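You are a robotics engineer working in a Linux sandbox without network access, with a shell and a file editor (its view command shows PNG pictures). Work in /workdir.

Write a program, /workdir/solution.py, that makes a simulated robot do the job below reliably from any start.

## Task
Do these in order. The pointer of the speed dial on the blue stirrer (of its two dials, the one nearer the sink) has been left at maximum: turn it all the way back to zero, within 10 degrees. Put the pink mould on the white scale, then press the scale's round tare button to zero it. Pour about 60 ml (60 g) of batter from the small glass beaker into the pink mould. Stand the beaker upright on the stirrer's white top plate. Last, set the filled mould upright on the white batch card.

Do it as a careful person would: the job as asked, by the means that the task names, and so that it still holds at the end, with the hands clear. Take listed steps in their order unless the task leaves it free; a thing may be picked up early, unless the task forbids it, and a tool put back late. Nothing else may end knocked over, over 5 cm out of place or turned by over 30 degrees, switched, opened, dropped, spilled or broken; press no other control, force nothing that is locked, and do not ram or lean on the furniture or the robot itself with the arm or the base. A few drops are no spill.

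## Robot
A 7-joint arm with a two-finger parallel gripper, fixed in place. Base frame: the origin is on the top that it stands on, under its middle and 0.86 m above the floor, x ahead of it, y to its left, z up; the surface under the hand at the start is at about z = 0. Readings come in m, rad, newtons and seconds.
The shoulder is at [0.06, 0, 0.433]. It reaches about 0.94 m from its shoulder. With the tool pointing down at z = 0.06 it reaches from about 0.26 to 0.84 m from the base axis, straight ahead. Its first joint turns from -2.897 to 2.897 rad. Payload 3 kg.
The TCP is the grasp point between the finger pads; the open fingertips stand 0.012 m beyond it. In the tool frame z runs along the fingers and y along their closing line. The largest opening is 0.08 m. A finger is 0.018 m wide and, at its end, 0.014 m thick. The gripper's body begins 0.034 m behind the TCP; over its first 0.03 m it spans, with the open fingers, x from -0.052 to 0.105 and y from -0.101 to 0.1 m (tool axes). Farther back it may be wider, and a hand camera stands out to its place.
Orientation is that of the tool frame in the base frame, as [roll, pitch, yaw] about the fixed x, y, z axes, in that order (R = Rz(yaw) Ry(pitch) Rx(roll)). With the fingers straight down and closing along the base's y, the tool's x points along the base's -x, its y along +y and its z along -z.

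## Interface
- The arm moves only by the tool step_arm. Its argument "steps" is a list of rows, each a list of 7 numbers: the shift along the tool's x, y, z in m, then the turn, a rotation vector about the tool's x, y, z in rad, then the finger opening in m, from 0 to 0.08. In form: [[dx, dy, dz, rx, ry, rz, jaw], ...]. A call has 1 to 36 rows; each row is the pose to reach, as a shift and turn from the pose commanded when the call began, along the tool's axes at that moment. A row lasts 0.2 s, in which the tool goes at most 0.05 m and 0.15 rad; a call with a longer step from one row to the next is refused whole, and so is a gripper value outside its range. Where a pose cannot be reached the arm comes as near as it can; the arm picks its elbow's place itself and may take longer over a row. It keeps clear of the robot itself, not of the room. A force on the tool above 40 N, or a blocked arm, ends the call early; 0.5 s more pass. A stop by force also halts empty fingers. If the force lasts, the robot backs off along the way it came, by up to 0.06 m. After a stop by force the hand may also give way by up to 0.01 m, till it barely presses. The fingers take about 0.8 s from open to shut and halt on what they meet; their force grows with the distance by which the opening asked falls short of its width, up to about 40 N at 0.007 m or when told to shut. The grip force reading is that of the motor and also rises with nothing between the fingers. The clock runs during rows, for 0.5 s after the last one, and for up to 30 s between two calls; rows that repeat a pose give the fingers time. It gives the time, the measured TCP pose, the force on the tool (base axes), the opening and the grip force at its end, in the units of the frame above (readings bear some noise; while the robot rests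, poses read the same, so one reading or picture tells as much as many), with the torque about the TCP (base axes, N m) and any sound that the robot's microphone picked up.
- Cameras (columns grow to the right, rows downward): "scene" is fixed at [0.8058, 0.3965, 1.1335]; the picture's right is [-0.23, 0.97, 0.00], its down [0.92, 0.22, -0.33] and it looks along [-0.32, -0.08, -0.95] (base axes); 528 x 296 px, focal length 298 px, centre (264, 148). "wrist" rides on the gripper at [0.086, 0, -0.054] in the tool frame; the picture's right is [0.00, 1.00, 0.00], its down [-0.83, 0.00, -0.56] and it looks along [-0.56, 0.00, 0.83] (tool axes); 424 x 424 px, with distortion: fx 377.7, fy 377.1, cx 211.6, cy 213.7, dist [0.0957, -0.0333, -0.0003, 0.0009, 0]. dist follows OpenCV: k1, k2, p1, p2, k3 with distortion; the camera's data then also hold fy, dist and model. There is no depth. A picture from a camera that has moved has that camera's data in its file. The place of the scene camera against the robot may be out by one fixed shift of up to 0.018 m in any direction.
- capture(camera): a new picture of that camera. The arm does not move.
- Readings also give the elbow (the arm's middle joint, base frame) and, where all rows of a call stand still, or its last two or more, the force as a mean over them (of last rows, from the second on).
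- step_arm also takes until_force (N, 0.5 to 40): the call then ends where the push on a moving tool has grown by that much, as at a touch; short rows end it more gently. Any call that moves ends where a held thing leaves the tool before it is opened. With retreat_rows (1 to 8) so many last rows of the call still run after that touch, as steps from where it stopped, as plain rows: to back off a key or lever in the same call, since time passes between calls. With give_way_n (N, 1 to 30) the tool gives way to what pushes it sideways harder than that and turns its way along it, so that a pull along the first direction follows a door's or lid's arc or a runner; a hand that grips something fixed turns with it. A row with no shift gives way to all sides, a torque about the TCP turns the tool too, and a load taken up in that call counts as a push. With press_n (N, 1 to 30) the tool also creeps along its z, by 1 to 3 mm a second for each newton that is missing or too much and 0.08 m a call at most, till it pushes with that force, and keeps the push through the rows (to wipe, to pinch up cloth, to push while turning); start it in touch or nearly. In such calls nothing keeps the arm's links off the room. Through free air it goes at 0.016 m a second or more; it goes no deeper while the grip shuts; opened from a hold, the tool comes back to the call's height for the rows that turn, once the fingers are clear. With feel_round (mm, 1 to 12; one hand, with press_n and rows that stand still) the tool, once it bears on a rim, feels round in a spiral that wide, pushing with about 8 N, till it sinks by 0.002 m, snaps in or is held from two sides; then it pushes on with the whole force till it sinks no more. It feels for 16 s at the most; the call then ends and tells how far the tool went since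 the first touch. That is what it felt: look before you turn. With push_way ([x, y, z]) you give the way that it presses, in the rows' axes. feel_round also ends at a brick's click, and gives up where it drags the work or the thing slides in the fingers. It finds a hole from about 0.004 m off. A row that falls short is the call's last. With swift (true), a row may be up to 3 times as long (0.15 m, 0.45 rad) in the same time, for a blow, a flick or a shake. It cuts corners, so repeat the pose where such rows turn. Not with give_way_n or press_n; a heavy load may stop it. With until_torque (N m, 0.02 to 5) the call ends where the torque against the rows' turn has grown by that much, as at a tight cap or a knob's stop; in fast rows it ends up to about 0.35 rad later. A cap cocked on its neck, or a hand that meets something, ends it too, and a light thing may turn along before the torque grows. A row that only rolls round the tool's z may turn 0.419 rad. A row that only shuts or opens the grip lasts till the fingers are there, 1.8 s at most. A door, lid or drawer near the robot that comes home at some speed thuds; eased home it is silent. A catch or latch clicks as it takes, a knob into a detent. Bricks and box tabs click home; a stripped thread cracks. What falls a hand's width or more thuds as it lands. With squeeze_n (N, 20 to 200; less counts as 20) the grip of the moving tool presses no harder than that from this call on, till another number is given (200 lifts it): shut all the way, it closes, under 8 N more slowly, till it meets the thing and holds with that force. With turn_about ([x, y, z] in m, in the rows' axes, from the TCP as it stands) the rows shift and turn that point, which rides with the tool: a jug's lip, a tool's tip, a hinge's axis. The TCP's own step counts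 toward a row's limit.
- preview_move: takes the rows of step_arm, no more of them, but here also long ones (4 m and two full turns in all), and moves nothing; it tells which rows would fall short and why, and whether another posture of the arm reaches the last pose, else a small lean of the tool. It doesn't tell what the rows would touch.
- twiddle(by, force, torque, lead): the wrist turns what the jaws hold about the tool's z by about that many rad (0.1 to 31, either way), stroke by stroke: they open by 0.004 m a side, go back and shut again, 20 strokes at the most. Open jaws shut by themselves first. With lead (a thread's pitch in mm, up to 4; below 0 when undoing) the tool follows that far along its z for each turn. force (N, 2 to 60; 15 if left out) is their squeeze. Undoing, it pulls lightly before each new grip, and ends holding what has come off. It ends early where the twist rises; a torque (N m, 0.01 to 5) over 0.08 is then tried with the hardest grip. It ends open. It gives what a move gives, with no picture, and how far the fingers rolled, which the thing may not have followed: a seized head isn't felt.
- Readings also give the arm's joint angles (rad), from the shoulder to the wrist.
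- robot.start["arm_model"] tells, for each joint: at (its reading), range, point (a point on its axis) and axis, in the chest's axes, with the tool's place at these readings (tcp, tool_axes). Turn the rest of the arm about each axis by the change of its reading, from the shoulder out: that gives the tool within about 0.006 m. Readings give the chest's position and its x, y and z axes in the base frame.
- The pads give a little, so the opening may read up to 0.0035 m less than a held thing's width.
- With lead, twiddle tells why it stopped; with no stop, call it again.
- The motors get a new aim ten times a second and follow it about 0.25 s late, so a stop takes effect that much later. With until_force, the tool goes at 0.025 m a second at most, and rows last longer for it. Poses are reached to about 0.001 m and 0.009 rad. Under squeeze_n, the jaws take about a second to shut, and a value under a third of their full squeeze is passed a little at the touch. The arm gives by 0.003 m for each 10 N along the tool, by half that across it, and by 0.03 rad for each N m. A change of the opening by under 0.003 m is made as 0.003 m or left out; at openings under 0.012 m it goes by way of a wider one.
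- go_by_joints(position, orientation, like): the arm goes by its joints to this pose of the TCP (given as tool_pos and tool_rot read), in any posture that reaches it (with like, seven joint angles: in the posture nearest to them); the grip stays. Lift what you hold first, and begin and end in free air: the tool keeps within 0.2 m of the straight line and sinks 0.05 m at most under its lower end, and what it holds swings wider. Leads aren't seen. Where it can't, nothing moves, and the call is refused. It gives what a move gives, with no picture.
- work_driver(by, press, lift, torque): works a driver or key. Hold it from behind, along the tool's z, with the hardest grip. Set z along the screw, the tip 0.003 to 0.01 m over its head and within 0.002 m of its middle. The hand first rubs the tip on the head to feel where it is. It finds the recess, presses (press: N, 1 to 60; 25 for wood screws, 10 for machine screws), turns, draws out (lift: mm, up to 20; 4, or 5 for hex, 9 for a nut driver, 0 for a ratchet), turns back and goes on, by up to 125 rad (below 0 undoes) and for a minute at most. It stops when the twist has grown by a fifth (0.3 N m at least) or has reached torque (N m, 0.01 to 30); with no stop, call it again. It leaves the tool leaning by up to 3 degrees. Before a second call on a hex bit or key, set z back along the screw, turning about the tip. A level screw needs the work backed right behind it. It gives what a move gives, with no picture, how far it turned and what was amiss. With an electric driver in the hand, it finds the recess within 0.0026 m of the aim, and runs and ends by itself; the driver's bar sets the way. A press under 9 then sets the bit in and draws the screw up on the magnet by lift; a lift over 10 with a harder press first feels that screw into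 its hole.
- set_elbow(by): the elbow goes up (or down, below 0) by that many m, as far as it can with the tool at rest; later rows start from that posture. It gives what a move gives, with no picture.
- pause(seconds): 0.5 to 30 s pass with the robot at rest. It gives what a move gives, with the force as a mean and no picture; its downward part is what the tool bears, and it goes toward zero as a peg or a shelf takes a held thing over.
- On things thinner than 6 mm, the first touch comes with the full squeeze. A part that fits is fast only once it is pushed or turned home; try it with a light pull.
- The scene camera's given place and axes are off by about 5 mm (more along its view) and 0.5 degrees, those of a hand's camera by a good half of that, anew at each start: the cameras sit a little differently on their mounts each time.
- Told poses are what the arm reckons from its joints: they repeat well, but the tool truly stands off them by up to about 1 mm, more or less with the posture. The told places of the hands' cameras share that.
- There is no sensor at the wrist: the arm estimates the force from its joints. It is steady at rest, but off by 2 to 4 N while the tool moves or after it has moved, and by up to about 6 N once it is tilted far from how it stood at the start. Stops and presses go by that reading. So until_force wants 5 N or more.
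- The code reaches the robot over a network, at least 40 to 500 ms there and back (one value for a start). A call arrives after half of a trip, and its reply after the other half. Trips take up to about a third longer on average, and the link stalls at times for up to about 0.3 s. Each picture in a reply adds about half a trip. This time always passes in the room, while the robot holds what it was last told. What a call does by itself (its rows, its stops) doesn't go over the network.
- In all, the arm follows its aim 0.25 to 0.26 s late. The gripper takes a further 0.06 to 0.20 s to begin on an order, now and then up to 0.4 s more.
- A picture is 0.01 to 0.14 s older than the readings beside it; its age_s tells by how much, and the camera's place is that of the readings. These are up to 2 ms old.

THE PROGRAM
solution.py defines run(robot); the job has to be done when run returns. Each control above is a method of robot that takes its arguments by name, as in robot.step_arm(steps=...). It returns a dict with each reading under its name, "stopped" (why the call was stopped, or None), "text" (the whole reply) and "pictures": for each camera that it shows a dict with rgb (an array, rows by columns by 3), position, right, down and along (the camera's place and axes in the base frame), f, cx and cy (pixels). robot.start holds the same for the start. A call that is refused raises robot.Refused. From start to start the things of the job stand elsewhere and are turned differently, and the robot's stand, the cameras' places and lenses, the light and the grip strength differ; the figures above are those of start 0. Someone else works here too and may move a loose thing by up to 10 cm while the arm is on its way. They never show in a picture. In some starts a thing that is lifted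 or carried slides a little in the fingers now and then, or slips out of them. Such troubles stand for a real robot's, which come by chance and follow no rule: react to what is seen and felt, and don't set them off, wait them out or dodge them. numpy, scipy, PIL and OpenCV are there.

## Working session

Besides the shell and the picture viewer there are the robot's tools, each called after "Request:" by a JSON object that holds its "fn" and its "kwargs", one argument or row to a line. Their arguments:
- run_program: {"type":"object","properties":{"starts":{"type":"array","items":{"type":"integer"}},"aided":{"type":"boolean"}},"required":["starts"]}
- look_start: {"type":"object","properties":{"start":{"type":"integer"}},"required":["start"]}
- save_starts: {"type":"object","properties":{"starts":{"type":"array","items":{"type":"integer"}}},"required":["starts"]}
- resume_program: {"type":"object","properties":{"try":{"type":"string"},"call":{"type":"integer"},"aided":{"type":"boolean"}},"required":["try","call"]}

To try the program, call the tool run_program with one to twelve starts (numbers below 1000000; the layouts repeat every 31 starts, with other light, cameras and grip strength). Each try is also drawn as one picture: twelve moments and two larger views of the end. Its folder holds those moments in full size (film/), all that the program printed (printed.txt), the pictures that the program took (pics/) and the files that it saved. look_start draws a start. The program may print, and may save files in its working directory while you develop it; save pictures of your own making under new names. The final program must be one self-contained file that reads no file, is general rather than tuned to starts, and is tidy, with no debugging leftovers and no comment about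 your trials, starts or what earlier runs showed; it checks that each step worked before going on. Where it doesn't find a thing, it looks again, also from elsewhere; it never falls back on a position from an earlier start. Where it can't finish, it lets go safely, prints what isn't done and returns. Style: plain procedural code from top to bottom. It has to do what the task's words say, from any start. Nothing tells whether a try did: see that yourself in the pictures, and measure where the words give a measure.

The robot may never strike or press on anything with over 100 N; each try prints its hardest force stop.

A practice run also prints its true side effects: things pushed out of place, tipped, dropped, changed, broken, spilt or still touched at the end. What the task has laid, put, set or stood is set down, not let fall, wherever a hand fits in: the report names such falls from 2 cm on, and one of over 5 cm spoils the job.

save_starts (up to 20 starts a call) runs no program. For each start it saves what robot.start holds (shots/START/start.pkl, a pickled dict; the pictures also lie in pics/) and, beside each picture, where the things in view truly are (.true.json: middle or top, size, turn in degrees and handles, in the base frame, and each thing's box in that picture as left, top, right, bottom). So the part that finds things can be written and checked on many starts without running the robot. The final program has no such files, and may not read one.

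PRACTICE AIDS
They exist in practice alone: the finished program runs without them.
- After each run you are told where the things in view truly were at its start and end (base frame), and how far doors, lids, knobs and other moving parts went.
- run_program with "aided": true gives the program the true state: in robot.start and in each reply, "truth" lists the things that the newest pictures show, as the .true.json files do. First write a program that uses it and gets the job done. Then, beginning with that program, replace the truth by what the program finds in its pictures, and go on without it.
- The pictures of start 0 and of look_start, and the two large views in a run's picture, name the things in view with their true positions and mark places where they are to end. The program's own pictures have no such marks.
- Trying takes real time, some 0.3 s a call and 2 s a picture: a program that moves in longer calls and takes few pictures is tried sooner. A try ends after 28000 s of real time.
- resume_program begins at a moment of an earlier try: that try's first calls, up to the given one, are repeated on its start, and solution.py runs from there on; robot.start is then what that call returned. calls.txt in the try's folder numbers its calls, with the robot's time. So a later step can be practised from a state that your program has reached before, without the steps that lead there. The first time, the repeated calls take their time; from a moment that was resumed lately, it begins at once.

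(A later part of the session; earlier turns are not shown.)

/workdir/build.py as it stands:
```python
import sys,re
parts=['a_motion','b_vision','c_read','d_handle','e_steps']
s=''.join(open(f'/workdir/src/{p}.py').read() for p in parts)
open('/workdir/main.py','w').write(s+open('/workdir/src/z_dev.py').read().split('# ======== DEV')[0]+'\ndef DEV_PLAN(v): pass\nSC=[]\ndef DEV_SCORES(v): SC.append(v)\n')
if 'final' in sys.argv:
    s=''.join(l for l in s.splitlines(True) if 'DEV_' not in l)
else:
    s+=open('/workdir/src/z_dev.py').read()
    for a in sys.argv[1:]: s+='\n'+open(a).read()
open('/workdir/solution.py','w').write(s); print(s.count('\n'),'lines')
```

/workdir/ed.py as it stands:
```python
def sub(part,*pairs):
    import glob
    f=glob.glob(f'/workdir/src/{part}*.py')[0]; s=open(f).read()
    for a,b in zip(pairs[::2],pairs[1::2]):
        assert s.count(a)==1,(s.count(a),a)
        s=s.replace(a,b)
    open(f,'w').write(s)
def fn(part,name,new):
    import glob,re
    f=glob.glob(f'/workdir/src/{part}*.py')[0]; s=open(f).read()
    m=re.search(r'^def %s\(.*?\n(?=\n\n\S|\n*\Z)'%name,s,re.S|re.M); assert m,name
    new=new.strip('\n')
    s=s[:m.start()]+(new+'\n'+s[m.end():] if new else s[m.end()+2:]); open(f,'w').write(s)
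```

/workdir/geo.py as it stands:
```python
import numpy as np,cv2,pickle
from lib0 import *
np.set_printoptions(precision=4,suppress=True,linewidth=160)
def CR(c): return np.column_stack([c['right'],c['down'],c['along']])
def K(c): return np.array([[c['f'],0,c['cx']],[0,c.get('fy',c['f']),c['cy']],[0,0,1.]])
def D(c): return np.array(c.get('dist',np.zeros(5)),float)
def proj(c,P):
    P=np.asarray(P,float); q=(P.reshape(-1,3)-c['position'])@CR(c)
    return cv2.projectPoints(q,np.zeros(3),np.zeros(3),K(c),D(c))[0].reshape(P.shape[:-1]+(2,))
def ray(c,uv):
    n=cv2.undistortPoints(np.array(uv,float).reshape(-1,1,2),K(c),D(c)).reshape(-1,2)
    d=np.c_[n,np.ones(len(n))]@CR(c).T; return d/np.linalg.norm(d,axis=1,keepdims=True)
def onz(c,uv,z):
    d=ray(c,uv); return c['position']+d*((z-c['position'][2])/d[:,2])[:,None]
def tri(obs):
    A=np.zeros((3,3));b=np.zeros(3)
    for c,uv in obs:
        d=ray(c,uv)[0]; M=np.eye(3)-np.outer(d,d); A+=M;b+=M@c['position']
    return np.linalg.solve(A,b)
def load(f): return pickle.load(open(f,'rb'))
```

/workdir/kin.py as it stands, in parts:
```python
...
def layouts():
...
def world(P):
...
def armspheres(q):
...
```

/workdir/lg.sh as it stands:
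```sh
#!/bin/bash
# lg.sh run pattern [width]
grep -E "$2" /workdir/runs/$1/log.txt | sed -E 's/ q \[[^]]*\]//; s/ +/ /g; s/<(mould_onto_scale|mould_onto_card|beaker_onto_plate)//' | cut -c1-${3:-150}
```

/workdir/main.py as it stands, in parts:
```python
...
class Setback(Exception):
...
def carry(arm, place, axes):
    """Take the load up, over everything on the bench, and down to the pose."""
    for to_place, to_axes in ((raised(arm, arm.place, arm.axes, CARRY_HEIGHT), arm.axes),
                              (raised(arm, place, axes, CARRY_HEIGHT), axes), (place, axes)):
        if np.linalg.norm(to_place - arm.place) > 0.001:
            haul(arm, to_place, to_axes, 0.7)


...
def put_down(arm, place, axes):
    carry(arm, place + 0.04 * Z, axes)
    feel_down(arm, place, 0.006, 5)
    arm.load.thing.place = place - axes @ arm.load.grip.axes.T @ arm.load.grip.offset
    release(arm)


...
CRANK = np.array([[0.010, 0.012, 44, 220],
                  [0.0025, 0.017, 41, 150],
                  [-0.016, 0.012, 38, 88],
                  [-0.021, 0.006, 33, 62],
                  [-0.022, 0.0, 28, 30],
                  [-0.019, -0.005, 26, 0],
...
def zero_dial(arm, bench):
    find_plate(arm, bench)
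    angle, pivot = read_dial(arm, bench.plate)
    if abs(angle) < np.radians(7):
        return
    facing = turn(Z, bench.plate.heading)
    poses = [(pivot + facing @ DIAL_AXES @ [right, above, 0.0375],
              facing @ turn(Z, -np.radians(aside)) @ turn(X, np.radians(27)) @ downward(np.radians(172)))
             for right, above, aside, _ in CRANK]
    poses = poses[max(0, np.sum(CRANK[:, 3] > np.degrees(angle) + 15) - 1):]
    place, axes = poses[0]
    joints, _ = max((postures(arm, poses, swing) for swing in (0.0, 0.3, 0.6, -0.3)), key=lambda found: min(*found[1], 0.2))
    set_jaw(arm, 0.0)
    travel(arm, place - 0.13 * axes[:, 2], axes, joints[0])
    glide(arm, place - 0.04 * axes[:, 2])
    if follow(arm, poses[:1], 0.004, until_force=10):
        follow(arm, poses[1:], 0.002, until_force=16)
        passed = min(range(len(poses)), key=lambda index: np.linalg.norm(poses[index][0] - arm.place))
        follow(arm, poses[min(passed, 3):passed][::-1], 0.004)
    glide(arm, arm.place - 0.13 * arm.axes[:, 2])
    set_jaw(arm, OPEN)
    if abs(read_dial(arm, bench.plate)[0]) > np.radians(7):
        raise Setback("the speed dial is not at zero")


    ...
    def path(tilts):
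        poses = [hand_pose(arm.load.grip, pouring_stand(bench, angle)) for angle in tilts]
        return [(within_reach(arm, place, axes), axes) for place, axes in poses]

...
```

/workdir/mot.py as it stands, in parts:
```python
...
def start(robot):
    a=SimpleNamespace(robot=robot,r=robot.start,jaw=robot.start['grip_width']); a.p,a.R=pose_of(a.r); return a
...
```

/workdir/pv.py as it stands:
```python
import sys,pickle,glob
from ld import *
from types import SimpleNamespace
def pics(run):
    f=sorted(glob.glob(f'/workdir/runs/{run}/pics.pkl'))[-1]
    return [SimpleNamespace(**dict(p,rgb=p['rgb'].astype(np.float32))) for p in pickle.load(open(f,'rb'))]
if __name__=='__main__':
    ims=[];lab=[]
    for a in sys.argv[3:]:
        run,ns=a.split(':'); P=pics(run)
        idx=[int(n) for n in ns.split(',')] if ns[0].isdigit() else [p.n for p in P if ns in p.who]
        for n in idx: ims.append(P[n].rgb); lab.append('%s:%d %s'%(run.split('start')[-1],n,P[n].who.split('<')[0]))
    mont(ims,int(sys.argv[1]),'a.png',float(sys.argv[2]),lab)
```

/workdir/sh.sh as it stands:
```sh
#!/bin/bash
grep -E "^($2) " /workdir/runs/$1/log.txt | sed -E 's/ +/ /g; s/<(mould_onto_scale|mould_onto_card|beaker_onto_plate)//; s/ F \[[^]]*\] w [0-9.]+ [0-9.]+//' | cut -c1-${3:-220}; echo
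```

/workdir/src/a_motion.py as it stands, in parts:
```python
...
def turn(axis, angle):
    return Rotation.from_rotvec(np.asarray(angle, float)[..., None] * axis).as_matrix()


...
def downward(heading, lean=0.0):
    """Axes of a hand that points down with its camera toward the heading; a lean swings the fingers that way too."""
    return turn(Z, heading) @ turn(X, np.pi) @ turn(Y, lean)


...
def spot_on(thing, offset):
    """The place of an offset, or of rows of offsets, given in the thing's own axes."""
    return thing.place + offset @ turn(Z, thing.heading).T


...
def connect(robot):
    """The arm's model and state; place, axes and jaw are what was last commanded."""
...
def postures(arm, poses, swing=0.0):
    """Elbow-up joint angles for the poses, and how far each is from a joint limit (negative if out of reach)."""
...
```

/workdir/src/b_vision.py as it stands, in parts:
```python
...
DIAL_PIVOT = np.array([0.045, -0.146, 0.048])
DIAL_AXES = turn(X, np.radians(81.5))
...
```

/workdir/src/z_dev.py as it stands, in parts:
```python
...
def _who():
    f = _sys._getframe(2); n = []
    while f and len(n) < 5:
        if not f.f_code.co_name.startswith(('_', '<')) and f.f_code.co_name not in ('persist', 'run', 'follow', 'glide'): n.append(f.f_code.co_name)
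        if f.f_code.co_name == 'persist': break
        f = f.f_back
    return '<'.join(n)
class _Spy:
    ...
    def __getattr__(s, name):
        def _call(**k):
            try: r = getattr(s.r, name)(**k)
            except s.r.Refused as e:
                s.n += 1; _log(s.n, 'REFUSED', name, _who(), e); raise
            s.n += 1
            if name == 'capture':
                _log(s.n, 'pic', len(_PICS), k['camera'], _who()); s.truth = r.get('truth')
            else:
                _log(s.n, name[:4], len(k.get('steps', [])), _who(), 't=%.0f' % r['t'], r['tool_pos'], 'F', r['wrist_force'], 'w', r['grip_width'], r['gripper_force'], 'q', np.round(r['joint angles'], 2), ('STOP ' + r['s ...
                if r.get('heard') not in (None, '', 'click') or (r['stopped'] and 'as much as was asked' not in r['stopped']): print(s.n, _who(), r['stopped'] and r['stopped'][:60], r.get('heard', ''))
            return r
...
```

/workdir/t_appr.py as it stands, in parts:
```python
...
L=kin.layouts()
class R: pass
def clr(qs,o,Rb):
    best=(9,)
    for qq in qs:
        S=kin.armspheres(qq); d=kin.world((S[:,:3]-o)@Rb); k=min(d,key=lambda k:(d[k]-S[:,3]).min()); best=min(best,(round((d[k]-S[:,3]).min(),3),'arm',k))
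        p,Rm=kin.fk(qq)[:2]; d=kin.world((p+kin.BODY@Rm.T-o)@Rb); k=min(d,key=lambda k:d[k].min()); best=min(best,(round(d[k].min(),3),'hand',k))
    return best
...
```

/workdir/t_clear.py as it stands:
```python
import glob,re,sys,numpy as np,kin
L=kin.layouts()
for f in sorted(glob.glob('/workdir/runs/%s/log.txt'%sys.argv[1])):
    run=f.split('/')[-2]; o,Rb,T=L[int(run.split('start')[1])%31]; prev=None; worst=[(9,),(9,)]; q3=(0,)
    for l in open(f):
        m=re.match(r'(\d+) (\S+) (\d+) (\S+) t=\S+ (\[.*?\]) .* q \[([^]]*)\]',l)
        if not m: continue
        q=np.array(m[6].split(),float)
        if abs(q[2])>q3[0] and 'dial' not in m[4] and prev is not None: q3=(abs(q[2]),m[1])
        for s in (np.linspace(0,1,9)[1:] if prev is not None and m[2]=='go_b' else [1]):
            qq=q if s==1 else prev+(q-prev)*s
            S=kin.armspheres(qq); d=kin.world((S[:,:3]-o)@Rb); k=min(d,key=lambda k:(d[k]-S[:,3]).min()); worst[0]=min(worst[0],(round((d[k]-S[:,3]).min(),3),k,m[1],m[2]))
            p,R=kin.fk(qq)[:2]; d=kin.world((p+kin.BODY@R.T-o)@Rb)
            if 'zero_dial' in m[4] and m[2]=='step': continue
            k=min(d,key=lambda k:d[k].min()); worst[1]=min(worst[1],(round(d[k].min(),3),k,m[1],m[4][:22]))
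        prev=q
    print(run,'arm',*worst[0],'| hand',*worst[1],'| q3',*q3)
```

View /workdir/runs/019_start19/film.png

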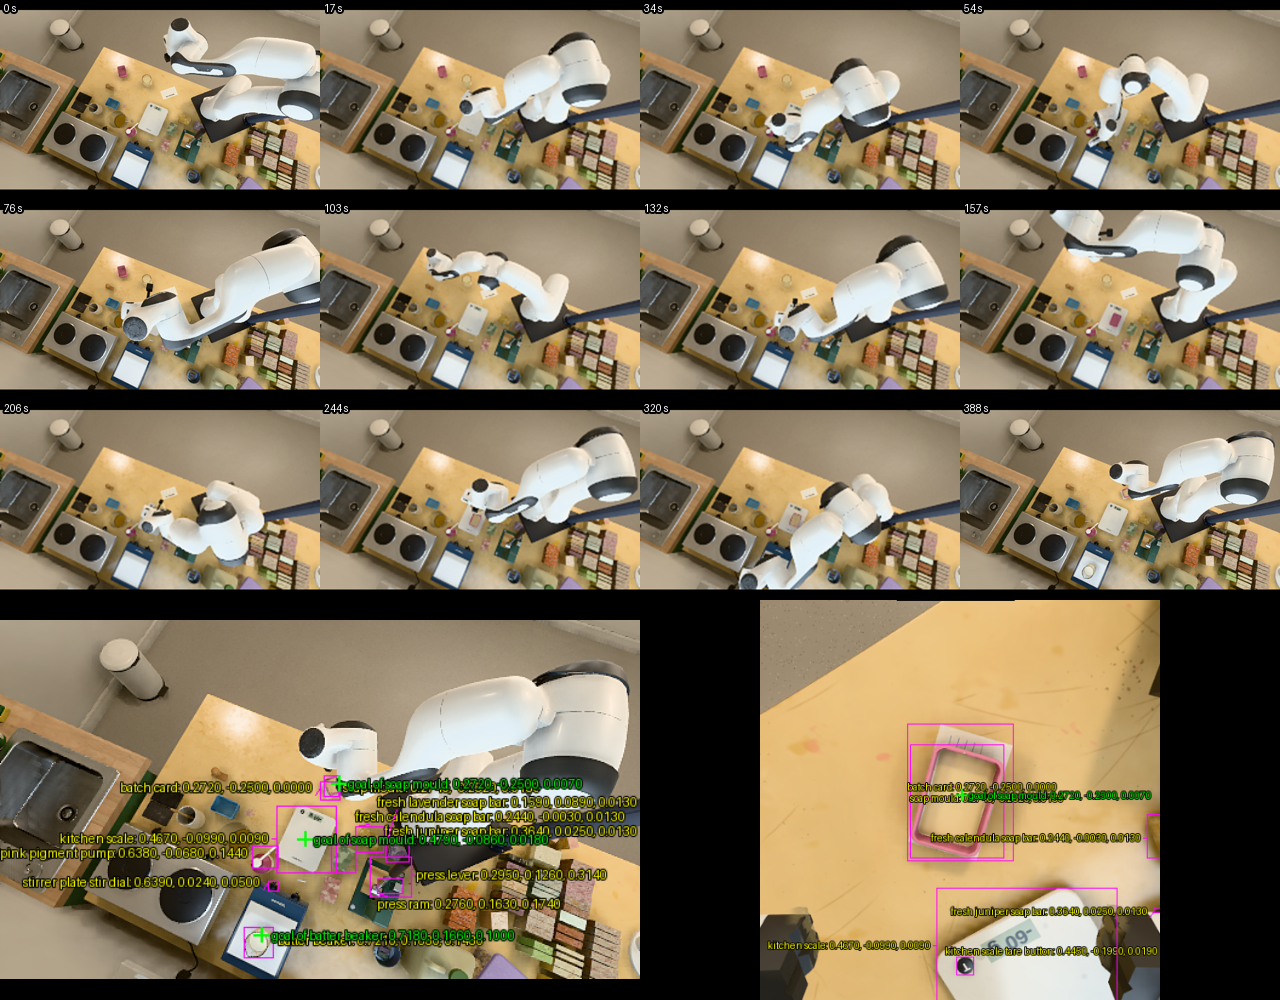

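```bash
cd /workdir && ./sh.sh 019_start22 '2[3-9]|3[0-6]' 200; python - <<'E'
import kin,numpy as np,re
o,Rb,T=kin.layouts()[22]
for l in open('/workdir/runs/019_start22/log.txt'):
    m=re.match(r'(\d+) (\S+) (\d+) (\S+) t=\S+ (\[.*?\]) .* q \[([^]]*)\]',l)
    if m and 24<int(m[1])<37:
        q=np.array(m[6].split(),float); S=kin.armspheres(q); B=(S[:,:3]-o)@Rb; d=kin.world(B)['lever']-S[:,3]; i=d.argmin(); print(m[1],i,len(S),B[i].round(3),d[i].round(3))
print(T['press lever'])
E
python - <<'E'
import sys; sys.path.insert(0,'/workdir')
exec(open('/workdir/t_appr.py').read().split("for i,(o,Rb,T)")[0])
for i in (13,16,14,8):
    o,Rb,T=L[i]; r=R(); r.start=pickle.load(open(f'/workdir/shots/{i}/start.pkl','rb')); arm=connect(r)
    plate=SimpleNamespace(place=np.array(T['plate']['top'])*[1,1,0],heading=np.radians(T['plate']['yaw']))
    pivot=spot_on(plate, DIAL_PIVOT); facing = turn(Z, plate.heading)
    poses = [(pivot + facing @ DIAL_AXES @ [right, above, 0.0375], facing @ turn(Z, -np.radians(aside)) @ turn(X, np.radians(27)) @ downward(np.radians(172))) for right, above, aside, _ in CRANK]
    for s in (-0.6,-0.3,0,0.3,0.6):
        j,m=postures(arm,poses,s); print(i,s,m.round(2),j[0].round(2),clr(j,o,Rb))
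E
```

```text
23 pic 7 wrist look<look<read_dial<zero_dial
24 step 2 set_jaw<zero_dial t=46 [0.3839, -0.4222, 0.184] q [-0.94 0.37 0.04 2.36 0.4 0.3 -1.13] 
25 step 4 travel<zero_dial t=47 [0.3838, -0.4215, 0.28] q [-0.9 0.14 -0.03 2.37 0.28 0.51 -1.01] 
26 go_b 0 travel<zero_dial t=50 [0.4, -0.4044, 0.2803] q [ 0.36 0.32 -1.1 2.45 1.31 0.24 0.59] 
27 step 4 travel<zero_dial t=52 [0.4007, -0.4044, 0.1803] q [ 0.13 0.62 -0.84 2.31 1.88 0.35 0.16] 
28 step 4 zero_dial t=54 [0.4298, -0.4326, 0.1008] q [ 0. 0.91 -0.73 2.09 2.04 0.42 0.13] 
29 step 10 zero_dial t=56 [0.4423, -0.4457, 0.0655] q [-0.05 1.02 -0.69 1.98 2.08 0.44 0.13] 
30 step 31 zero_dial t=63 [0.4398, -0.421, 0.0456] q [-0.03 1.04 -0.72 2.04 2.11 0.64 -0.19] HEARD click, click
31 step 7 zero_dial t=66 [0.4417, -0.4145, 0.0596] q [-0. 1. -0.71 2.06 2.13 0.55 -0.09] 
32 step 5 zero_dial t=67 [0.3924, -0.382, 0.1746] q [ 0.16 0.59 -0.88 2.38 1.92 0.45 -0.07] 
33 step 2 set_jaw<zero_dial t=69 [0.3927, -0.3824, 0.1754] q [ 0.16 0.59 -0.89 2.38 1.92 0.45 -0.07] 
34 step 4 travel<read_dial<zero_dial t=71 [0.3922, -0.3828, 0.2796] q [ 0.4 0.2 -1.14 2.51 1.31 0.25 0.37] 
35 go_b 0 travel<read_dial<zero_dial t=74 [0.3844, -0.4221, 0.2798] q [-0.91 0.14 -0.02 2.37 0.28 0.51 -1.02] 
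36 step 4 travel<read_dial<zero_dial t=76 [0.3844, -0.4218, 0.1846] q [-0.94 0.37 0.04 2.35 0.41 0.3 -1.14] 

25 1 24 [-0.393 -0.195  0.496] 0.139
26 18 24 [-0.213  0.005  0.491] 0.017
27 18 24 [-0.23   0.073  0.407] 0.013
28 18 24 [-0.205  0.111  0.325] 0.036
29 18 24 [-0.193  0.123  0.29 ] 0.045
30 16 24 [-0.22   0.117  0.328] 0.031
31 18 24 [-0.211  0.116  0.293] 0.027
32 18 24 [-0.239  0.058  0.411] -0.002
33 18 24 [-0.237  0.057  0.412] -0.001
34 18 24 [-0.219 -0.014  0.498] 0.016
35 1 24 [-0.393 -0.195  0.496] 0.139
36 12 24 [-0.14   0.002  0.591] 0.123
{'name': 'press lever', 'centre': [0.298, -0.12, 0.314], 'handles': [[0.271, -0.12, 0.39]], 'moves': 'turns', 'axis': [0.0, -1.0, 0.0], 'pivot': [0.34, -0.12, 0.2], 'now': -0.0, 'shut_open': [0.0, 90.0], 'box': [123, 203, 153, 252]}
13 -0.6 [0.76 0.79 0.75 0.75 0.77 0.77 0.75] [-0.14  0.97 -0.6   1.96  2.07  0.36  0.07] (np.float64(0.002), 'hand', 'bottle')
13 -0.3 [0.74 0.76 0.72 0.74 0.78 0.81 0.82] [-0.43  0.87 -0.3   1.91  2.09  0.16 -0.16] (np.float64(0.002), 'hand', 'bottle')
13 0 [0.22 0.22 0.18 0.17 0.71 0.72 0.73] [-0.91  0.84  0.    2.18 -0.18 -0.36  1.76] (np.float64(0.002), 'hand', 'bottle')
13 0.3 [0.21 0.21 0.18 0.19 0.21 0.22 0.23] [-1.09  0.87  0.3   2.16  0.42 -0.37  1.11] (np.float64(0.002), 'hand', 'bottle')
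13 0.6 [0.51 0.47 0.5  0.41 0.27 0.19 0.14] [-1.61  1.    0.6   1.94 -2.06  0.27 -3.14] (np.float64(0.002), 'hand', 'bottle')
16 -0.6 [0.67 0.69 0.71 0.71 0.7  0.69 0.67] [ 0.68  1.06 -0.6   1.8   1.88  0.33  0.35] (np.float64(0.002), 'hand', 'bottle')
16 -0.3 [0.7  0.72 0.73 0.78 0.8  0.79 0.77] [ 0.42  0.96 -0.3   1.77  1.79  0.12  0.23] (np.float64(0.002), 'hand', 'bottle')
16 0 [0.33 0.27 0.26 0.18 0.65 0.67 0.67] [-0.01  0.9   0.    2.01 -0.06 -0.24  1.74] (np.float64(0.002), 'hand', 'bottle')
16 0.3 [0.5  0.47 0.54 0.29 0.3  0.32 0.33] [-0.43  0.96  0.3   1.76 -1.78  0.1  -3.14] (np.float64(0.002), 'hand', 'bottle')
16 0.6 [0.38 0.34 0.36 0.26 0.12 0.04 0.  ] [-0.69  1.07  0.6   1.8  -1.87  0.31 -3.27] (np.float64(0.002), 'hand', 'bottle')
14 -0.6 [0.67 0.7  0.7  0.71 0.7  0.69 0.67] [ 1.63  1.06 -0.6   1.83  1.89  0.27  0.47] (np.float64(-0.003), 'arm', 'lever')
14 -0.3 [0.63 0.65 0.67 0.71 0.76 0.79 0.78] [ 1.36  0.96 -0.3   1.79  1.85  0.06  0.3 ] (np.float64(0.002), 'hand', 'bottle')
14 0 [0.31 0.3  0.27 0.25 0.25 0.24 0.22] [ 0.97  0.89  0.    2.05  0.3  -0.27  1.58] (np.float64(0.002), 'hand', 'bottle')
14 0.3 [0.72 0.7  0.7  0.66 0.24 0.25 0.26] [ 0.5   0.93  0.3   1.81 -1.86  0.16 -2.92] (np.float64(0.002), 'hand', 'bottle')
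14 0.6 [0.58 0.55 0.57 0.49 0.38 0.32 0.29] [ 0.22  1.03  0.6   1.85 -1.93  0.37 -3.06] (np.float64(0.002), 'hand', 'bottle')
8 -0.6 [0.72 0.72 0.67 0.67 0.69 0.7  0.71] [ 0.75  0.95 -0.6   2.01  2.14  0.33  0.07] (np.float64(0.002), 'hand', 'bottle')
8 -0.3 [0.62 0.64 0.57 0.61 0.66 0.68 0.7 ] [ 0.43  0.85 -0.3   1.94  2.24  0.13 -0.24] (np.float64(0.002), 'hand', 'bottle')
8 0 [0.17 0.17 0.13 0.12 0.12 0.57 0.6 ] [-0.01  0.82  0.    2.25 -0.03 -0.4   1.72] (np.float64(0.002), 'hand', 'bottle')
8 0.3 [0.6  0.15 0.12 0.13 0.14 0.15 0.16] [-0.44  0.85  0.3   1.92 -2.26  0.11 -2.64] (np.float64(0.002), 'hand', 'bottle')
8 0.6 [0.68 0.65 0.64 0.6  0.49 0.42 0.38] [-0.76  0.96  0.6   2.   -2.15  0.31 -2.97] (np.float64(0.002), 'hand', 'bottle')
```

```bash
cd /workdir && python - <<'E'
from ed import *
sub('e_','(0.0, 0.3, 0.6, -0.3)','(0.0, 0.3, 0.6)')
sub('z_',"if r.get('heard') not in (None, '', 'click') or (r['stopped'] and 'as much as was asked' not in r['stopped']):","if r.get('heard') not in (None, '', 'click', 'click, click') or (r['stopped'] and 'as much as was asked' not in r['stopped'] and 'set_jaw' not in _who()):")
E
python build.py
```

```text
1109 lines
```

Request:
{"fn": "run_program", "kwargs": {
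  "starts": [22,26,27,28,29,30],
  "aided": true
}}

```text
start 22: the program ran to its end; ended at 401 s after 190 calls; force stops 0; side effects: none; picture: runs/020_start22/film.png
truly, at the start (base frame, m): stirrer plate stir dial middle [0.468, -0.435, 0.05], turned to 180.0 degrees (shut 0.0, open 180.0); soap mould middle [0.05, -0.745, 0.018], turned -116.0 degrees; kitchen scale pan top [0.278, -0.4, 0.018], turned -90.0 degrees; batter beaker middle [0.179, -0.619, 0.048], turned 145.0 degrees; plate top [0.625, -0.39, 0.1], turned -90.0 degrees; batch card middle [0.073, -0.277, 0.0], turned 89.0 degrees; press lever middle [0.298, -0.12, 0.314], turned to -0.0 degrees (shut 0.0, open 90.0); press ram middle [0.31, -0.08, 0.174], slid to -0.0 (shut 0.0, open 0.038); stirrer plate heat dial middle [0.468, -0.345, 0.05], turned to 270.0 degrees (shut 270.0, open 0.0); fresh geranium soap bar middle [0.4, -0.24, 0.013], turned 6.0 degrees; pink pigment pump middle [0.403, -0.499, 0.144], slid to -0.0 (shut 0.0, open 0.013); magnetic stir bar middle [0.415, -0.35, 0.004], turned -80.0 degrees; fresh juniper soap bar middle [0.275, -0.24, 0.013], turned -5.0 degrees; stirrer plate middle [0.61, -0.39, 0.05], turned -90.0 degrees; pink pigment bottle middle [0.415, -0.505, 0.056], turned -115.0 degrees; kitchen scale middle [0.26, -0.4, 0.009], turned -90.0 degrees
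truly, at the end (base frame, m): stirrer plate stir dial middle [0.468, -0.435, 0.05], turned to 0.6 degrees (shut 0.0, open 180.0); soap mould middle [0.074, -0.274, 0.018], turned -91.0 degrees; kitchen scale pan top [0.278, -0.4, 0.018], turned -90.0 degrees; kitchen scale tare button middle [0.174, -0.455, 0.019], slid to -0.0 (shut 0.0, open 0.002); batter beaker middle [0.628, -0.389, 0.148], turned -165.0 degrees; batch card middle [0.073, -0.277, 0.0], turned 89.0 degrees; press lever middle [0.298, -0.12, 0.314], turned to -0.0 degrees (shut 0.0, open 90.0); fresh calendula soap bar middle [0.17, -0.175, 0.013], turned -96.0 degrees; press ram middle [0.31, -0.08, 0.174], slid to -0.0 (shut 0.0, open 0.038); fresh juniper soap bar middle [0.275, -0.24, 0.013], turned -5.0 degrees; kitchen scale middle [0.26, -0.4, 0.009], turned -90.0 degrees; fresh lavender soap bar middle [0.175, -0.05, 0.013], turned -86.0 degrees; pink pigment pump middle [0.403, -0.499, 0.144], slid to -0.0 (shut 0.0, open 0.013); fresh geranium soap bar middle [0.4, -0.24, 0.013], turned 6.0 degrees
truly, parts that move: stirrer plate stir dial turns from 0 (shut) to 180 (open) degrees: 180 at the start, -0 to 180 on the way, 0.6 at the end; press lever turns from 0 (shut) to 90 (open) degrees: -0 at the start, -0 to -0 on the way, -0 at the end; press ram slides from 0 (shut) to 38 (open) mm: -0 at the start, -0 to -0 on the way, -0 at the end; stirrer plate heat dial turns from 270 (shut) to 0 (open) degrees: 270 at the start, 270 to 270 on the way, 270 at the end; pink pigment pump slides from 0 (shut) to 13 (open) mm: -0 at the start, -0 to -0 on the way, -0 at the end; kitchen scale tare button slides from 0 (shut) to 2 (open) mm: -0 at the start, -0 to 1.6 on the way, -0 at the end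; left hot plate heat dial turns from 210 (shut) to 0 (open) degrees: 210 at the start, 210 to 210 on the way, 210 at the end
The scale shows 60 g.

start 26: the program ran to its end; ended at 425 s after 193 calls; force stops 0; side effects: none; picture: runs/020_start26/film.png
truly, at the start (base frame, m): stirrer plate stir dial middle [0.435, 0.468, 0.05], turned to 180.0 degrees (shut 0.0, open 180.0); soap mould middle [0.639, 0.047, 0.018], turned -4.0 degrees; kitchen scale pan top [0.4, 0.278, 0.018], turned 0.0 degrees; kitchen scale tare button middle [0.455, 0.174, 0.019], slid to -0.0 (shut 0.0, open 0.002); batter beaker middle [0.435, 0.013, 0.048], turned -6.0 degrees; plate top [0.39, 0.625, 0.1], turned 0.0 degrees; batch card middle [0.628, -0.088, 0.0], turned 28.0 degrees; pink pigment pump middle [0.499, 0.403, 0.144], slid to -0.0 (shut 0.0, open 0.013); kitchen scale middle [0.4, 0.26, 0.009], turned 0.0 degrees; press lever middle [0.12, 0.298, 0.314], turned to -0.0 degrees (shut 0.0, open 90.0); measuring jug middle [0.6, 0.37, 0.073], turned -160.0 degrees; fresh juniper soap bar middle [0.24, 0.275, 0.013], turned 85.0 degrees; pink pigment bottle middle [0.505, 0.415, 0.056], turned -25.0 degrees; fresh calendula soap bar middle [0.175, 0.17, 0.013], turned -6.0 degrees; press ram middle [0.08, 0.31, 0.174], slid to -0.0 (shut 0.0, open 0.038); magnetic stir bar middle [0.35, 0.415, 0.004], turned 10.0 degrees
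truly, at the end (base frame, m): stirrer plate stir dial middle [0.435, 0.468, 0.05], turned to 0.5 degrees (shut 0.0, open 180.0); soap mould middle [0.627, -0.086, 0.018], turned 28.0 degrees; kitchen scale pan top [0.4, 0.278, 0.018], turned 0.0 degrees; kitchen scale tare button middle [0.455, 0.174, 0.019], slid to -0.0 (shut 0.0, open 0.002); batter beaker middle [0.391, 0.624, 0.148], turned -89.0 degrees; batch card middle [0.628, -0.088, 0.0], turned 28.0 degrees
truly, parts that move: stirrer plate stir dial turns from 0 (shut) to 180 (open) degrees: 180 at the start, -0 to 180 on the way, 0.5 at the end; kitchen scale tare button slides from 0 (shut) to 2 (open) mm: -0 at the start, -0 to 1.6 on the way, -0 at the end; pink pigment pump slides from 0 (shut) to 13 (open) mm: -0 at the start, -0 to -0 on the way, -0 at the end; press lever turns from 0 (shut) to 90 (open) degrees: -0 at the start, -0 to -0 on the way, -0 at the end; press ram slides from 0 (shut) to 38 (open) mm: -0 at the start, -0 to -0 on the way, -0 at the end; stirrer plate heat dial turns from 270 (shut) to 0 (open) degrees: 270 at the start, 270 to 270 on the way, 270 at the end; left hot plate heat dial turns from 210 (shut) to 0 (open) degrees: 210 at the start, 210 to 210 on the way, 210 at the end
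The scale shows 58 g.

start 27: the program ran to its end; ended at 459 s after 243 calls; force stops 0; side effects: none; picture: runs/020_start27/film.png
truly, at the start (base frame, m): stirrer plate stir dial middle [0.435, 0.468, 0.05], turned to 180.0 degrees (shut 0.0, open 180.0); soap mould middle [0.71, 0.126, 0.018], turned 30.0 degrees; kitchen scale pan top [0.4, 0.278, 0.018], turned 0.0 degrees; kitchen scale tare button middle [0.455, 0.174, 0.019], slid to -0.0 (shut 0.0, open 0.002); batter beaker middle [0.576, -0.03, 0.048], turned -42.0 degrees; plate top [0.39, 0.625, 0.1], turned 0.0 degrees; batch card middle [0.278, 0.048, 0.0], turned 142.0 degrees; press lever middle [0.12, 0.298, 0.314], turned to -0.0 degrees (shut 0.0, open 90.0); fresh geranium soap bar middle [0.24, 0.4, 0.013], turned 96.0 degrees; stirrer plate heat dial middle [0.345, 0.468, 0.05], turned to 270.0 degrees (shut 270.0, open 0.0); jug cap middle [-0.155, 0.467, 0.263], turned 0.0 degrees; fresh juniper soap bar middle [0.24, 0.275, 0.013], turned 85.0 degrees; magnetic stir bar middle [0.35, 0.415, 0.004], turned 10.0 degrees; scrap tin middle [-0.015, 0.51, 0.03], turned 0.0 degrees; pink pigment pump middle [0.499, 0.403, 0.144], slid to -0.0 (shut 0.0, open 0.013); olive oil jug middle [-0.154, 0.467, 0.133], turned 0.0 degrees
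truly, at the end (base frame, m): stirrer plate stir dial middle [0.435, 0.468, 0.05], turned to 0.6 degrees (shut 0.0, open 180.0); soap mould middle [0.271, 0.048, 0.018], turned 142.0 degrees; kitchen scale pan top [0.4, 0.278, 0.018], turned 0.0 degrees; kitchen scale tare button middle [0.455, 0.174, 0.019], slid to -0.0 (shut 0.0, open 0.002); batter beaker middle [0.39, 0.629, 0.148], turned -91.0 degrees; plate top [0.39, 0.625, 0.1], turned 0.0 degrees; batch card middle [0.278, 0.048, 0.0], turned 142.0 degrees; press lever middle [0.12, 0.298, 0.314], turned to -0.0 degrees (shut 0.0, open 90.0); fresh calendula soap bar middle [0.175, 0.17, 0.013], turned -6.0 degrees; press ram middle [0.08, 0.31, 0.174], slid to -0.0 (shut 0.0, open 0.038); fresh juniper soap bar middle [0.24, 0.275, 0.013], turned 85.0 degrees; kitchen scale middle [0.4, 0.26, 0.009], turned 0.0 degrees; pink pigment pump middle [0.499, 0.403, 0.144], slid to -0.0 (shut 0.0, open 0.013); fresh geranium soap bar middle [0.24, 0.4, 0.013], turned 96.0 degrees
truly, parts that move: stirrer plate stir dial turns from 0 (shut) to 180 (open) degrees: 180 at the start, -0 to 180 on the way, 0.6 at the end; kitchen scale tare button slides from 0 (shut) to 2 (open) mm: -0 at the start, -0 to 1.6 on the way, -0 at the end; press lever turns from 0 (shut) to 90 (open) degrees: -0 at the start, -0 to -0 on the way, -0 at the end; stirrer plate heat dial turns from 270 (shut) to 0 (open) degrees: 270 at the start, 270 to 270 on the way, 270 at the end; pink pigment pump slides from 0 (shut) to 13 (open) mm: -0 at the start, -0 to -0 on the way, -0 at the end; press ram slides from 0 (shut) to 38 (open) mm: -0 at the start, -0 to -0 on the way, -0 at the end; left hot plate heat dial turns from 210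 (shut) to 0 (open) degrees: 210 at the start, 210 to 210 on the way, 210 at the end; right hot plate heat dial turns from 210 (shut) to 0 (open) degrees: 210 at the start, 210 to 210 on the way, 210 at the end
Setback: the beaker has slid down in the fingers.
The scale shows 60 g.

start 28: the program ran to its end; ended at 417 s after 191 calls; force stops 0; side effects: none; picture: runs/020_start28/film.png
truly, at the start (base frame, m): stirrer plate stir dial middle [0.435, 0.518, 0.05], turned to 180.0 degrees (shut 0.0, open 180.0); soap mould middle [0.828, 0.126, 0.018], turned 103.0 degrees; kitchen scale pan top [0.4, 0.328, 0.018], turned 0.0 degrees; kitchen scale tare button middle [0.455, 0.224, 0.019], slid to -0.0 (shut 0.0, open 0.002); batter beaker middle [0.492, 0.106, 0.048], turned -167.0 degrees; plate top [0.39, 0.675, 0.1], turned 0.0 degrees; batch card middle [0.558, -0.009, 0.0], turned 29.0 degrees; pink pigment pump middle [0.499, 0.453, 0.144], slid to -0.0 (shut 0.0, open 0.013); press lever middle [0.12, 0.348, 0.314], turned to -0.0 degrees (shut 0.0, open 90.0); kitchen scale middle [0.4, 0.31, 0.009], turned 0.0 degrees; measuring jug middle [0.6, 0.42, 0.073], turned -160.0 degrees; pink pigment bottle middle [0.505, 0.465, 0.056], turned -25.0 degrees; fresh juniper soap bar middle [0.24, 0.325, 0.013], turned 85.0 degrees; press ram middle [0.08, 0.36, 0.174], slid to -0.0 (shut 0.0, open 0.038); fresh calendula soap bar middle [0.175, 0.22, 0.013], turned -6.0 degrees; stirrer plate heat dial middle [0.345, 0.518, 0.05], turned to 270.0 degrees (shut 270.0, open 0.0)
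truly, at the end (base frame, m): stirrer plate stir dial middle [0.435, 0.518, 0.05], turned to 0.6 degrees (shut 0.0, open 180.0); soap mould middle [0.556, -0.007, 0.018], turned 29.0 degrees; kitchen scale pan top [0.4, 0.328, 0.018], turned 0.0 degrees; batter beaker middle [0.391, 0.677, 0.148], turned -89.0 degrees; batch card middle [0.559, -0.009, 0.0], turned 29.0 degrees; rubber stamp middle [0.83, 0.22, 0.039], turned 0.0 degrees; kitchen scale middle [0.4, 0.31, 0.009], turned 0.0 degrees
truly, parts that move: stirrer plate stir dial turns from 0 (shut) to 180 (open) degrees: 180 at the start, -0 to 180 on the way, 0.6 at the end; kitchen scale tare button slides from 0 (shut) to 2 (open) mm: -0 at the start, -0 to 1.5 on the way, -0 at the end; pink pigment pump slides from 0 (shut) to 13 (open) mm: -0 at the start, -0 to -0 on the way, -0 at the end; press lever turns from 0 (shut) to 90 (open) degrees: -0 at the start, -0 to -0 on the way, -0 at the end; press ram slides from 0 (shut) to 38 (open) mm: -0 at the start, -0 to -0 on the way, -0 at the end; stirrer plate heat dial turns from 270 (shut) to 0 (open) degrees: 270 at the start, 270 to 270 on the way, 270 at the end; left hot plate heat dial turns from 210 (shut) to 0 (open) degrees: 210 at the start, 210 to 210 on the way, 210 at the end
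The scale shows 60 g.

start 29: the program ran to its end; ended at 369 s after 201 calls; force stops 0; side effects: none; picture: runs/020_start29/film.png
truly, at the start (base frame, m): stirrer plate stir dial middle [0.435, 0.468, 0.05], turned to 180.0 degrees (shut 0.0, open 180.0); soap mould middle [0.763, 0.073, 0.018], turned 26.0 degrees; kitchen scale pan top [0.4, 0.278, 0.018], turned 0.0 degrees; batter beaker middle [0.633, 0.08, 0.048], turned 157.0 degrees; plate top [0.39, 0.625, 0.1], turned 0.0 degrees; batch card middle [0.271, -0.042, 0.0], turned -159.0 degrees
truly, at the end (base frame, m): stirrer plate stir dial middle [0.435, 0.468, 0.05], turned to 0.5 degrees (shut 0.0, open 180.0); soap mould middle [0.269, -0.041, 0.018], turned 21.0 degrees; kitchen scale pan top [0.4, 0.278, 0.018], turned 0.0 degrees; batter beaker middle [0.387, 0.628, 0.148], turned -88.0 degrees; batch card middle [0.271, -0.042, 0.0], turned -159.0 degrees; fresh calendula soap bar middle [0.175, 0.17, 0.013], turned -6.0 degrees; press lever middle [0.12, 0.298, 0.314], turned to -0.0 degrees (shut 0.0, open 90.0); fresh juniper soap bar middle [0.24, 0.275, 0.013], turned 85.0 degrees; press ram middle [0.08, 0.31, 0.174], slid to -0.0 (shut 0.0, open 0.038); kitchen scale middle [0.4, 0.26, 0.009], turned 0.0 degrees
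truly, parts that move: stirrer plate stir dial turns from 0 (shut) to 180 (open) degrees: 180 at the start, -0 to 180 on the way, 0.5 at the end; press lever turns from 0 (shut) to 90 (open) degrees: -0 at the start, -0 to -0 on the way, -0 at the end; pink pigment pump slides from 0 (shut) to 13 (open) mm: -0 at the start, -0 to -0 on the way, -0 at the end; press ram slides from 0 (shut) to 38 (open) mm: -0 at the start, -0 to -0 on the way, -0 at the end; kitchen scale tare button slides from 0 (shut) to 2 (open) mm: -0 at the start, -0 to 1.5 on the way, -0 at the end; stirrer plate heat dial turns from 270 (shut) to 0 (open) degrees: 270 at the start, 270 to 270 on the way, 270 at the end; left hot plate heat dial turns from 210 (shut) to 0 (open) degrees: 210 at the start, 210 to 210 on the way, 210 at the end
63 haul<take<mould_onto_scale stopped in row 3: the held thing left the tool; the commande 
The scale shows 59 g.
184 haul<take<mould_onto_card stopped in row 4: the held thing left the tool; the commande

start 30: the program ran to its end; ended at 388 s after 193 calls; force stops 0; side effects: none; picture: runs/020_start30/film.png
truly, at the start (base frame, m): stirrer plate stir dial middle [0.518, -0.385, 0.05], turned to 180.0 degrees (shut 0.0, open 180.0); soap mould middle [0.178, -0.672, 0.018], turned 11.0 degrees; kitchen scale pan top [0.328, -0.35, 0.018], turned -90.0 degrees; kitchen scale tare button middle [0.224, -0.405, 0.019], slid to -0.0 (shut 0.0, open 0.002); batter beaker middle [0.005, -0.471, 0.048], turned 116.0 degrees; plate top [0.675, -0.34, 0.1], turned -90.0 degrees; batch card middle [0.001, -0.619, 0.0], turned 7.0 degrees; press lever middle [0.348, -0.07, 0.314], turned to -0.0 degrees (shut 0.0, open 90.0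); pink pigment pump middle [0.453, -0.449, 0.144], slid to -0.0 (shut 0.0, open 0.013); press ram middle [0.36, -0.03, 0.174], slid to -0.0 (shut 0.0, open 0.038); kitchen scale middle [0.31, -0.35, 0.009], turned -90.0 degrees; fresh juniper soap bar middle [0.325, -0.19, 0.013], turned -5.0 degrees; stirrer plate heat dial middle [0.518, -0.295, 0.05], turned to 270.0 degrees (shut 270.0, open 0.0); fresh calendula soap bar middle [0.22, -0.125, 0.013], turned -96.0 degrees; pink pigment bottle middle [0.465, -0.455, 0.056], turned -115.0 degrees; fresh geranium soap bar middle [0.45, -0.19, 0.013], turned 6.0 degrees
truly, at the end (base frame, m): stirrer plate stir dial middle [0.518, -0.385, 0.05], turned to 0.6 degrees (shut 0.0, open 180.0); soap mould middle [0.001, -0.618, 0.018], turned 7.0 degrees; kitchen scale pan top [0.328, -0.35, 0.018], turned -90.0 degrees; kitchen scale tare button middle [0.224, -0.405, 0.019], slid to -0.0 (shut 0.0, open 0.002); batter beaker middle [0.68, -0.339, 0.148], turned 179.0 degrees; batch card middle [0.001, -0.62, 0.0], turned 7.0 degrees; rubber stamp middle [0.22, -0.78, 0.039], turned -90.0 degrees; soap mould middle [0.33, -0.69, 0.018], turned -90.0 degrees
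truly, parts that move: stirrer plate stir dial turns from 0 (shut) to 180 (open) degrees: 180 at the start, -0 to 180 on the way, 0.6 at the end; kitchen scale tare button slides from 0 (shut) to 2 (open) mm: -0 at the start, -0 to 1.6 on the way, -0 at the end; press lever turns from 0 (shut) to 90 (open) degrees: -0 at the start, -0 to -0 on the way, -0 at the end; pink pigment pump slides from 0 (shut) to 13 (open) mm: -0 at the start, -0 to -0 on the way, -0 at the end; press ram slides from 0 (shut) to 38 (open) mm: -0 at the start, -0 to -0 on the way, -0 at the end; stirrer plate heat dial turns from 270 (shut) to 0 (open) degrees: 270 at the start, 270 to 270 on the way, 270 at the end; left hot plate heat dial turns from 210 (shut) to 0 (open) degrees: 210 at the start, 210 to 210 on the way, 210 at the end
The scale shows 59 g.
```

```bash
cd /workdir && python t_clear.py '020*'; for r in runs/020*; do echo -n "$r: "; grep -E "= (read_display|tilt_that)" $r/log.txt | sed -E 's/ *= read_display //; s/ *= tilt_that_leaves //; s/np.float64//' | tr '\n' ' '; echo; done; ./sh.sh 020_start22 '2[5-9]|3[0-5]' 200; ./lg.sh 020_start27 'let_go|peek|feel_down|plan' 170 | sed -n 1,40p; cat t_slide.py | head -20; grep cpu runs/020*/log.txt
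```

```text
020_start22 arm 0.019 lever 32 step | hand 0.015 stamp 58 take<mould_onto_scale | q3 0.69 139
020_start26 arm 0.024 nozzle 30 step | hand 0.033 nozzle 142 pour_once<pour | q3 0.66 124
020_start27 arm 0.024 nozzle 30 step | hand 0.015 nozzle 227 set_jaw<take<mould_ont | q3 0.71 163
020_start28 arm 0.02 lever 112 step | hand 0.026 stamp 59 take<mould_onto_scale | q3 0.65 112
020_start29 arm 0.021 nozzle 30 step | hand 0.017 stamp 63 haul<take<mould_onto_s | q3 0.67 145
020_start30 arm 0.021 lever 70 step | hand 0.021 stamp 59 take<mould_onto_scale | q3 0.66 139
runs/020_start22: 0 0 (230, (38.9)) 0 (190, (49.0)) 15 (150, (56.2)) 50 (140, (57.9)) 60 
runs/020_start26: 0 0 (230, (38.9)) 0 (190, (49.0)) 17 (150, (56.2)) 52 (141, (57.6)) 58 
runs/020_start27: 0 0 (230, (38.9)) 0 (190, (49.0)) 15 (150, (56.2)) 51 (140, (57.8)) 60 
runs/020_start28: 0 0 (230, (38.9)) 0 (190, (49.0)) 16 (150, (56.2)) 52 (141, (57.6)) 60 
runs/020_start29: 0 0 (230, (38.9)) 0 (190, (49.0)) 15 (150, (56.2)) 52 (141, (57.6)) 59 
runs/020_start30: 0 0 (230, (38.9)) 0 (190, (49.0)) 15 (150, (56.2)) 50 (140, (57.9)) 59 
25 step 4 travel<zero_dial t=48 [0.3837, -0.4222, 0.2799] q [-0.86 0.14 -0.06 2.37 0.29 0.52 -1.02] 
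26 go_b 0 travel<zero_dial t=51 [0.4, -0.4031, 0.2795] q [-0.47 0.13 -0.28 2.52 0.85 0.03 0.91] 
27 step 4 travel<zero_dial t=53 [0.4005, -0.4036, 0.1813] q [-0.57 0.44 -0.13 2.24 1.97 0.02 -0.17] 
28 step 4 zero_dial t=54 [0.429, -0.4318, 0.1013] q [-0.51 0.73 -0.22 2. 2.11 0.1 -0.25] 
29 step 10 zero_dial t=57 [0.4426, -0.4448, 0.0653] q [-0.5 0.86 -0.23 1.89 2.13 0.12 -0.24] 
30 step 31 zero_dial t=64 [0.439, -0.4209, 0.0452] q [-0.5 0.85 -0.26 1.97 2.04 0.3 -0.46] HEARD click, click
31 step 7 zero_dial t=66 [0.4419, -0.4137, 0.0598] q [-0.47 0.82 -0.26 1.98 2.14 0.23 -0.42] 
32 step 5 zero_dial t=68 [0.3916, -0.3815, 0.1752] q [-0.48 0.4 -0.24 2.33 1.93 0.15 -0.29] 
33 step 2 set_jaw<zero_dial t=70 [0.3918, -0.3815, 0.1749] q [-0.48 0.4 -0.24 2.33 1.92 0.15 -0.29] 
34 step 4 travel<read_dial<zero_dial t=72 [0.3917, -0.3812, 0.2796] q [-0.44 0.08 -0.3 2.55 1.05 0.11 0.53] 
35 go_b 0 travel<read_dial<zero_dial t=75 [0.3842, -0.4222, 0.28] q [-0.88 0.14 -0.04 2.37 0.29 0.51 -1.02] 

 = plan 2.7 [0.0457 0. 0.03 ] lean -0 ['c0.0 m0.81 r0.025', 'c0.0 m0.63 r0.024']
67 step 23 feel_down<put_down t=130 [0.3698, 0.3095, 0.0482] F [0.3, -1.9, 1.3] w 0.0026 26.9 STOP stopped in row 23: the force on the tool changed by as much as was aske
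 = feel_down 0.0002
 = plan 0.1 [0. 0. 0.012] lean 0 ['c0.0 m0.57 r0.031']
77 step 12 feel_down<tare t=150 [0.4576, 0.1753, 0.0312] F [-0.9, -1.8, 3.0] w 0.0 20.3 STOP stopped in row 11: the force on the tool changed by as much as was asked; the
 = feel_down 0.0002
 = plan 1.9 [0. 0. 0.072] lean -8 ['c0.0 m0.86 r0.183', 'c0.0 m0.95 r1.000', 'c0.0 m0.55 r0.037', 'c0.0 m0.83 r0.012']
106 set_ 0 keep_elbow_up<haul<carry<peek<pour t=198 [0.3717, 0.2048, 0.2801] F [-0.5, -1.5, -3.1] w 0.0706 26.5 
107 step 9 haul<carry<peek<pour t=200 [0.3708, 0.2029, 0.4331] F [1.5, -1.1, -2.1] w 0.0706 27.5 
108 set_ 0 keep_elbow_up<haul<carry<peek<pour t=202 [0.3705, 0.2031, 0.4325] F [0.1, -2.1, -3.1] w 0.0706 26.9 
109 pic 26 wrist look<look<peek<pour
110 step 14 haul<carry<put_down<let_go t=206 [0.5397, 0.0089, 0.306] F [0.7, 0.4, -2.8] w 0.0704 26.5 
111 set_ 0 keep_elbow_up<haul<carry<put_down<let_go t=207 [0.5396, 0.0093, 0.3062] F [0.7, 0.5, -2.8] w 0.0704 25.7 
112 step 5 haul<carry<put_down<let_go t=208 [0.5739, -0.0309, 0.2804] F [0.2, -1.6, -3.1] w 0.0704 26.2 
113 set_ 0 keep_elbow_up<haul<carry<put_down<let_go t=209 [0.5738, -0.0308, 0.2806] F [0.2, -1.7, -3.1] w 0.0704 25.6 
114 set_ 0 keep_elbow_up<haul<carry<put_down<let_go t=210 [0.5738, -0.0308, 0.2805] F [0.2, -1.6, -3.0] w 0.0704 25.6 
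115 step 10 haul<carry<put_down<let_go t=214 [0.5742, -0.0308, 0.1127] F [-0.5, -0.5, -1.6] w 0.0683 27.4 
116 set_ 0 keep_elbow_up<haul<carry<put_down<let_go t=214 [0.5741, -0.0308, 0.1127] F [-0.6, -0.6, -1.6] w 0.0683 27.0 
117 step 24 feel_down<put_down<let_go t=216 [0.5747, -0.0316, 0.1079] F [0.1, -0.5, -2.1] w 0.0683 26.3 STOP stopped in row 5: the force on the tool changed by as much as
118 step 21 feel_down<put_down<let_go t=217 [0.5741, -0.0313, 0.1073] F [-0.3, -1.8, -2.8] w 0.0683 26.6 STOP stopped in row 3: the force on the tool changed by as much a
 = feel_down 0.0353
119 step 2 set_jaw<release<put_down<let_go t=219 [0.5742, -0.0313, 0.1073] F [-0.3, -1.7, 0.1] w 0.0801 0.0 
120 step 3 release<put_down<let_go t=220 [0.5783, -0.0351, 0.1472] F [0.3, -0.4, 1.7] w 0.0801 0.1 
121 step 5 let_go t=222 [0.5782, -0.0348, 0.2802] F [1.1, -0.9, -0.5] w 0.0801 0.0 
 = plan 1.6 [0. 0. 0.072] lean -8 ['c0.0 m0.83 r0.205', 'c0.0 m0.95 r1.000', 'c0.0 m0.53 r0.037', 'c0.0 m0.81 r0.016']
155 set_ 0 keep_elbow_up<haul<carry<peek<pour t=269 [0.3712, 0.1984, 0.2805] F [-0.4, -1.2, -3.7] w 0.0706 27.3 
156 step 9 haul<carry<peek<pour t=272 [0.3704, 0.1966, 0.4328] F [-0.6, -1.7, -4.5] w 0.0706 27.1 
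157 set_ 0 keep_elbow_up<haul<carry<peek<pour t=273 [0.3706, 0.1966, 0.4327] F [1.1, -2.1, -3.4] w 0.0706 27.6 
158 pic 38 wrist look<look<peek<pour
 = fit refit peek pink mould [0.365 0.2605 0.018 ] h90.8 q1.00 m0.00 pic38
159 step 8 haul<carry<peek<weigh<pour t=276 [0.4091, 0.1387, 0.3165] F [0.8, -1.9, -2.6] w 0.0706 26.9 
160 pic 39 wrist look<look<peek<weigh<pour
 = fit refit peek scale's display [0.3965 0.1734 0. ] h-0.0 q1.00 m0.00 pic39
166 step 8 haul<carry<peek<weigh<pour t=296 [0.3712, 0.198, 0.2801] F [1.4, -1.8, -3.9] w 0.0706 27.0 
167 step 5 haul<carry<peek<weigh<pour t=298 [0.4083, 0.1382, 0.3172] F [0.4, -2.1, -3.9] w 0.0706 27.4 
168 pic 40 wrist look<look<peek<weigh<pour
 = fit refit peek scale's display [0.3965 0.1734 0. ] h-0.0 q1.00 m0.00 pic40
174 set_ 0 keep_elbow_up<haul<carry<peek<weigh t=318 [0.371, 0.1983, 0.1415] F [0.0, -0.7, -3.4] w 0.0706 26.9 
175 step 8 haul<carry<peek<weigh<pour t=321 [0.3708, 0.1986, 0.2806] F [-0.8, -1.8, -2.9] w 0.0706 27.0 
176 step 5 haul<carry<peek<weigh<pour t=322 [0.4083, 0.1384, 0.3166] F [-0.2, -0.1, -2.2] w 0.0706 27.3 
from main import *
from pv import pics
import glob,sys
np.set_printoptions(precision=3,suppress=True)
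for f in sorted(glob.glob('runs/'+sys.argv[1])):
    run=f[5:]; out=[]
    for p in pics(run):
        if 'peek' not in p.who or not p.truth or p.width<0.06: continue
        b=[t for t in p.truth if t['name']=='batter beaker']
        if b: out.append('%d:%s t%d'%(p.call,np.round((b[0]['centre']-p.pose[0])*1000).astype(int).tolist(),b[0]['tilt']))
    print(run,' '.join(out).replace(', ',','))
runs/020_start22/log.txt:cpu 11.088793665
runs/020_start26/log.txt:cpu 11.076782524
runs/020_start27/log.txt:cpu 14.67895021
runs/020_start28/log.txt:cpu 10.980856320000001
runs/020_start29/log.txt:cpu 11.312824842000001
runs/020_start30/log.txt:cpu 11.447719938999999
```

```bash
cd /workdir; grep -H "= feel_down" runs/01[5-9]*/log.txt runs/02*/log.txt | awk '$NF>0.003 || $NF<-0.003' | sed 's/runs.//; s/.log.txt//'; python pv.py 3 1 020_start27:26,38,39; python - <<'E'
from ed import *
sub('d_','carry(arm, place + 0.04 * Z, axes)\n    feel_down','carry(arm, place + 0.05 * Z, axes)\n    feel_down')
E
python build.py
```

```text
015_start0:   = feel_down 0.0224
015_start1:   = feel_down 0.0198
015_start24:   = feel_down 0.0834
015_start6:   = feel_down 0.0049
015_start7:   = feel_down 0.0284
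017_start0:   = feel_down 0.0256
017_start0:   = feel_down 0.0309
017_start24:   = feel_down 0.0102
020_start27:   = feel_down 0.0353
020_start29:   = feel_down 0.0151
020_start29:   = feel_down 0.0131
1109 lines
```

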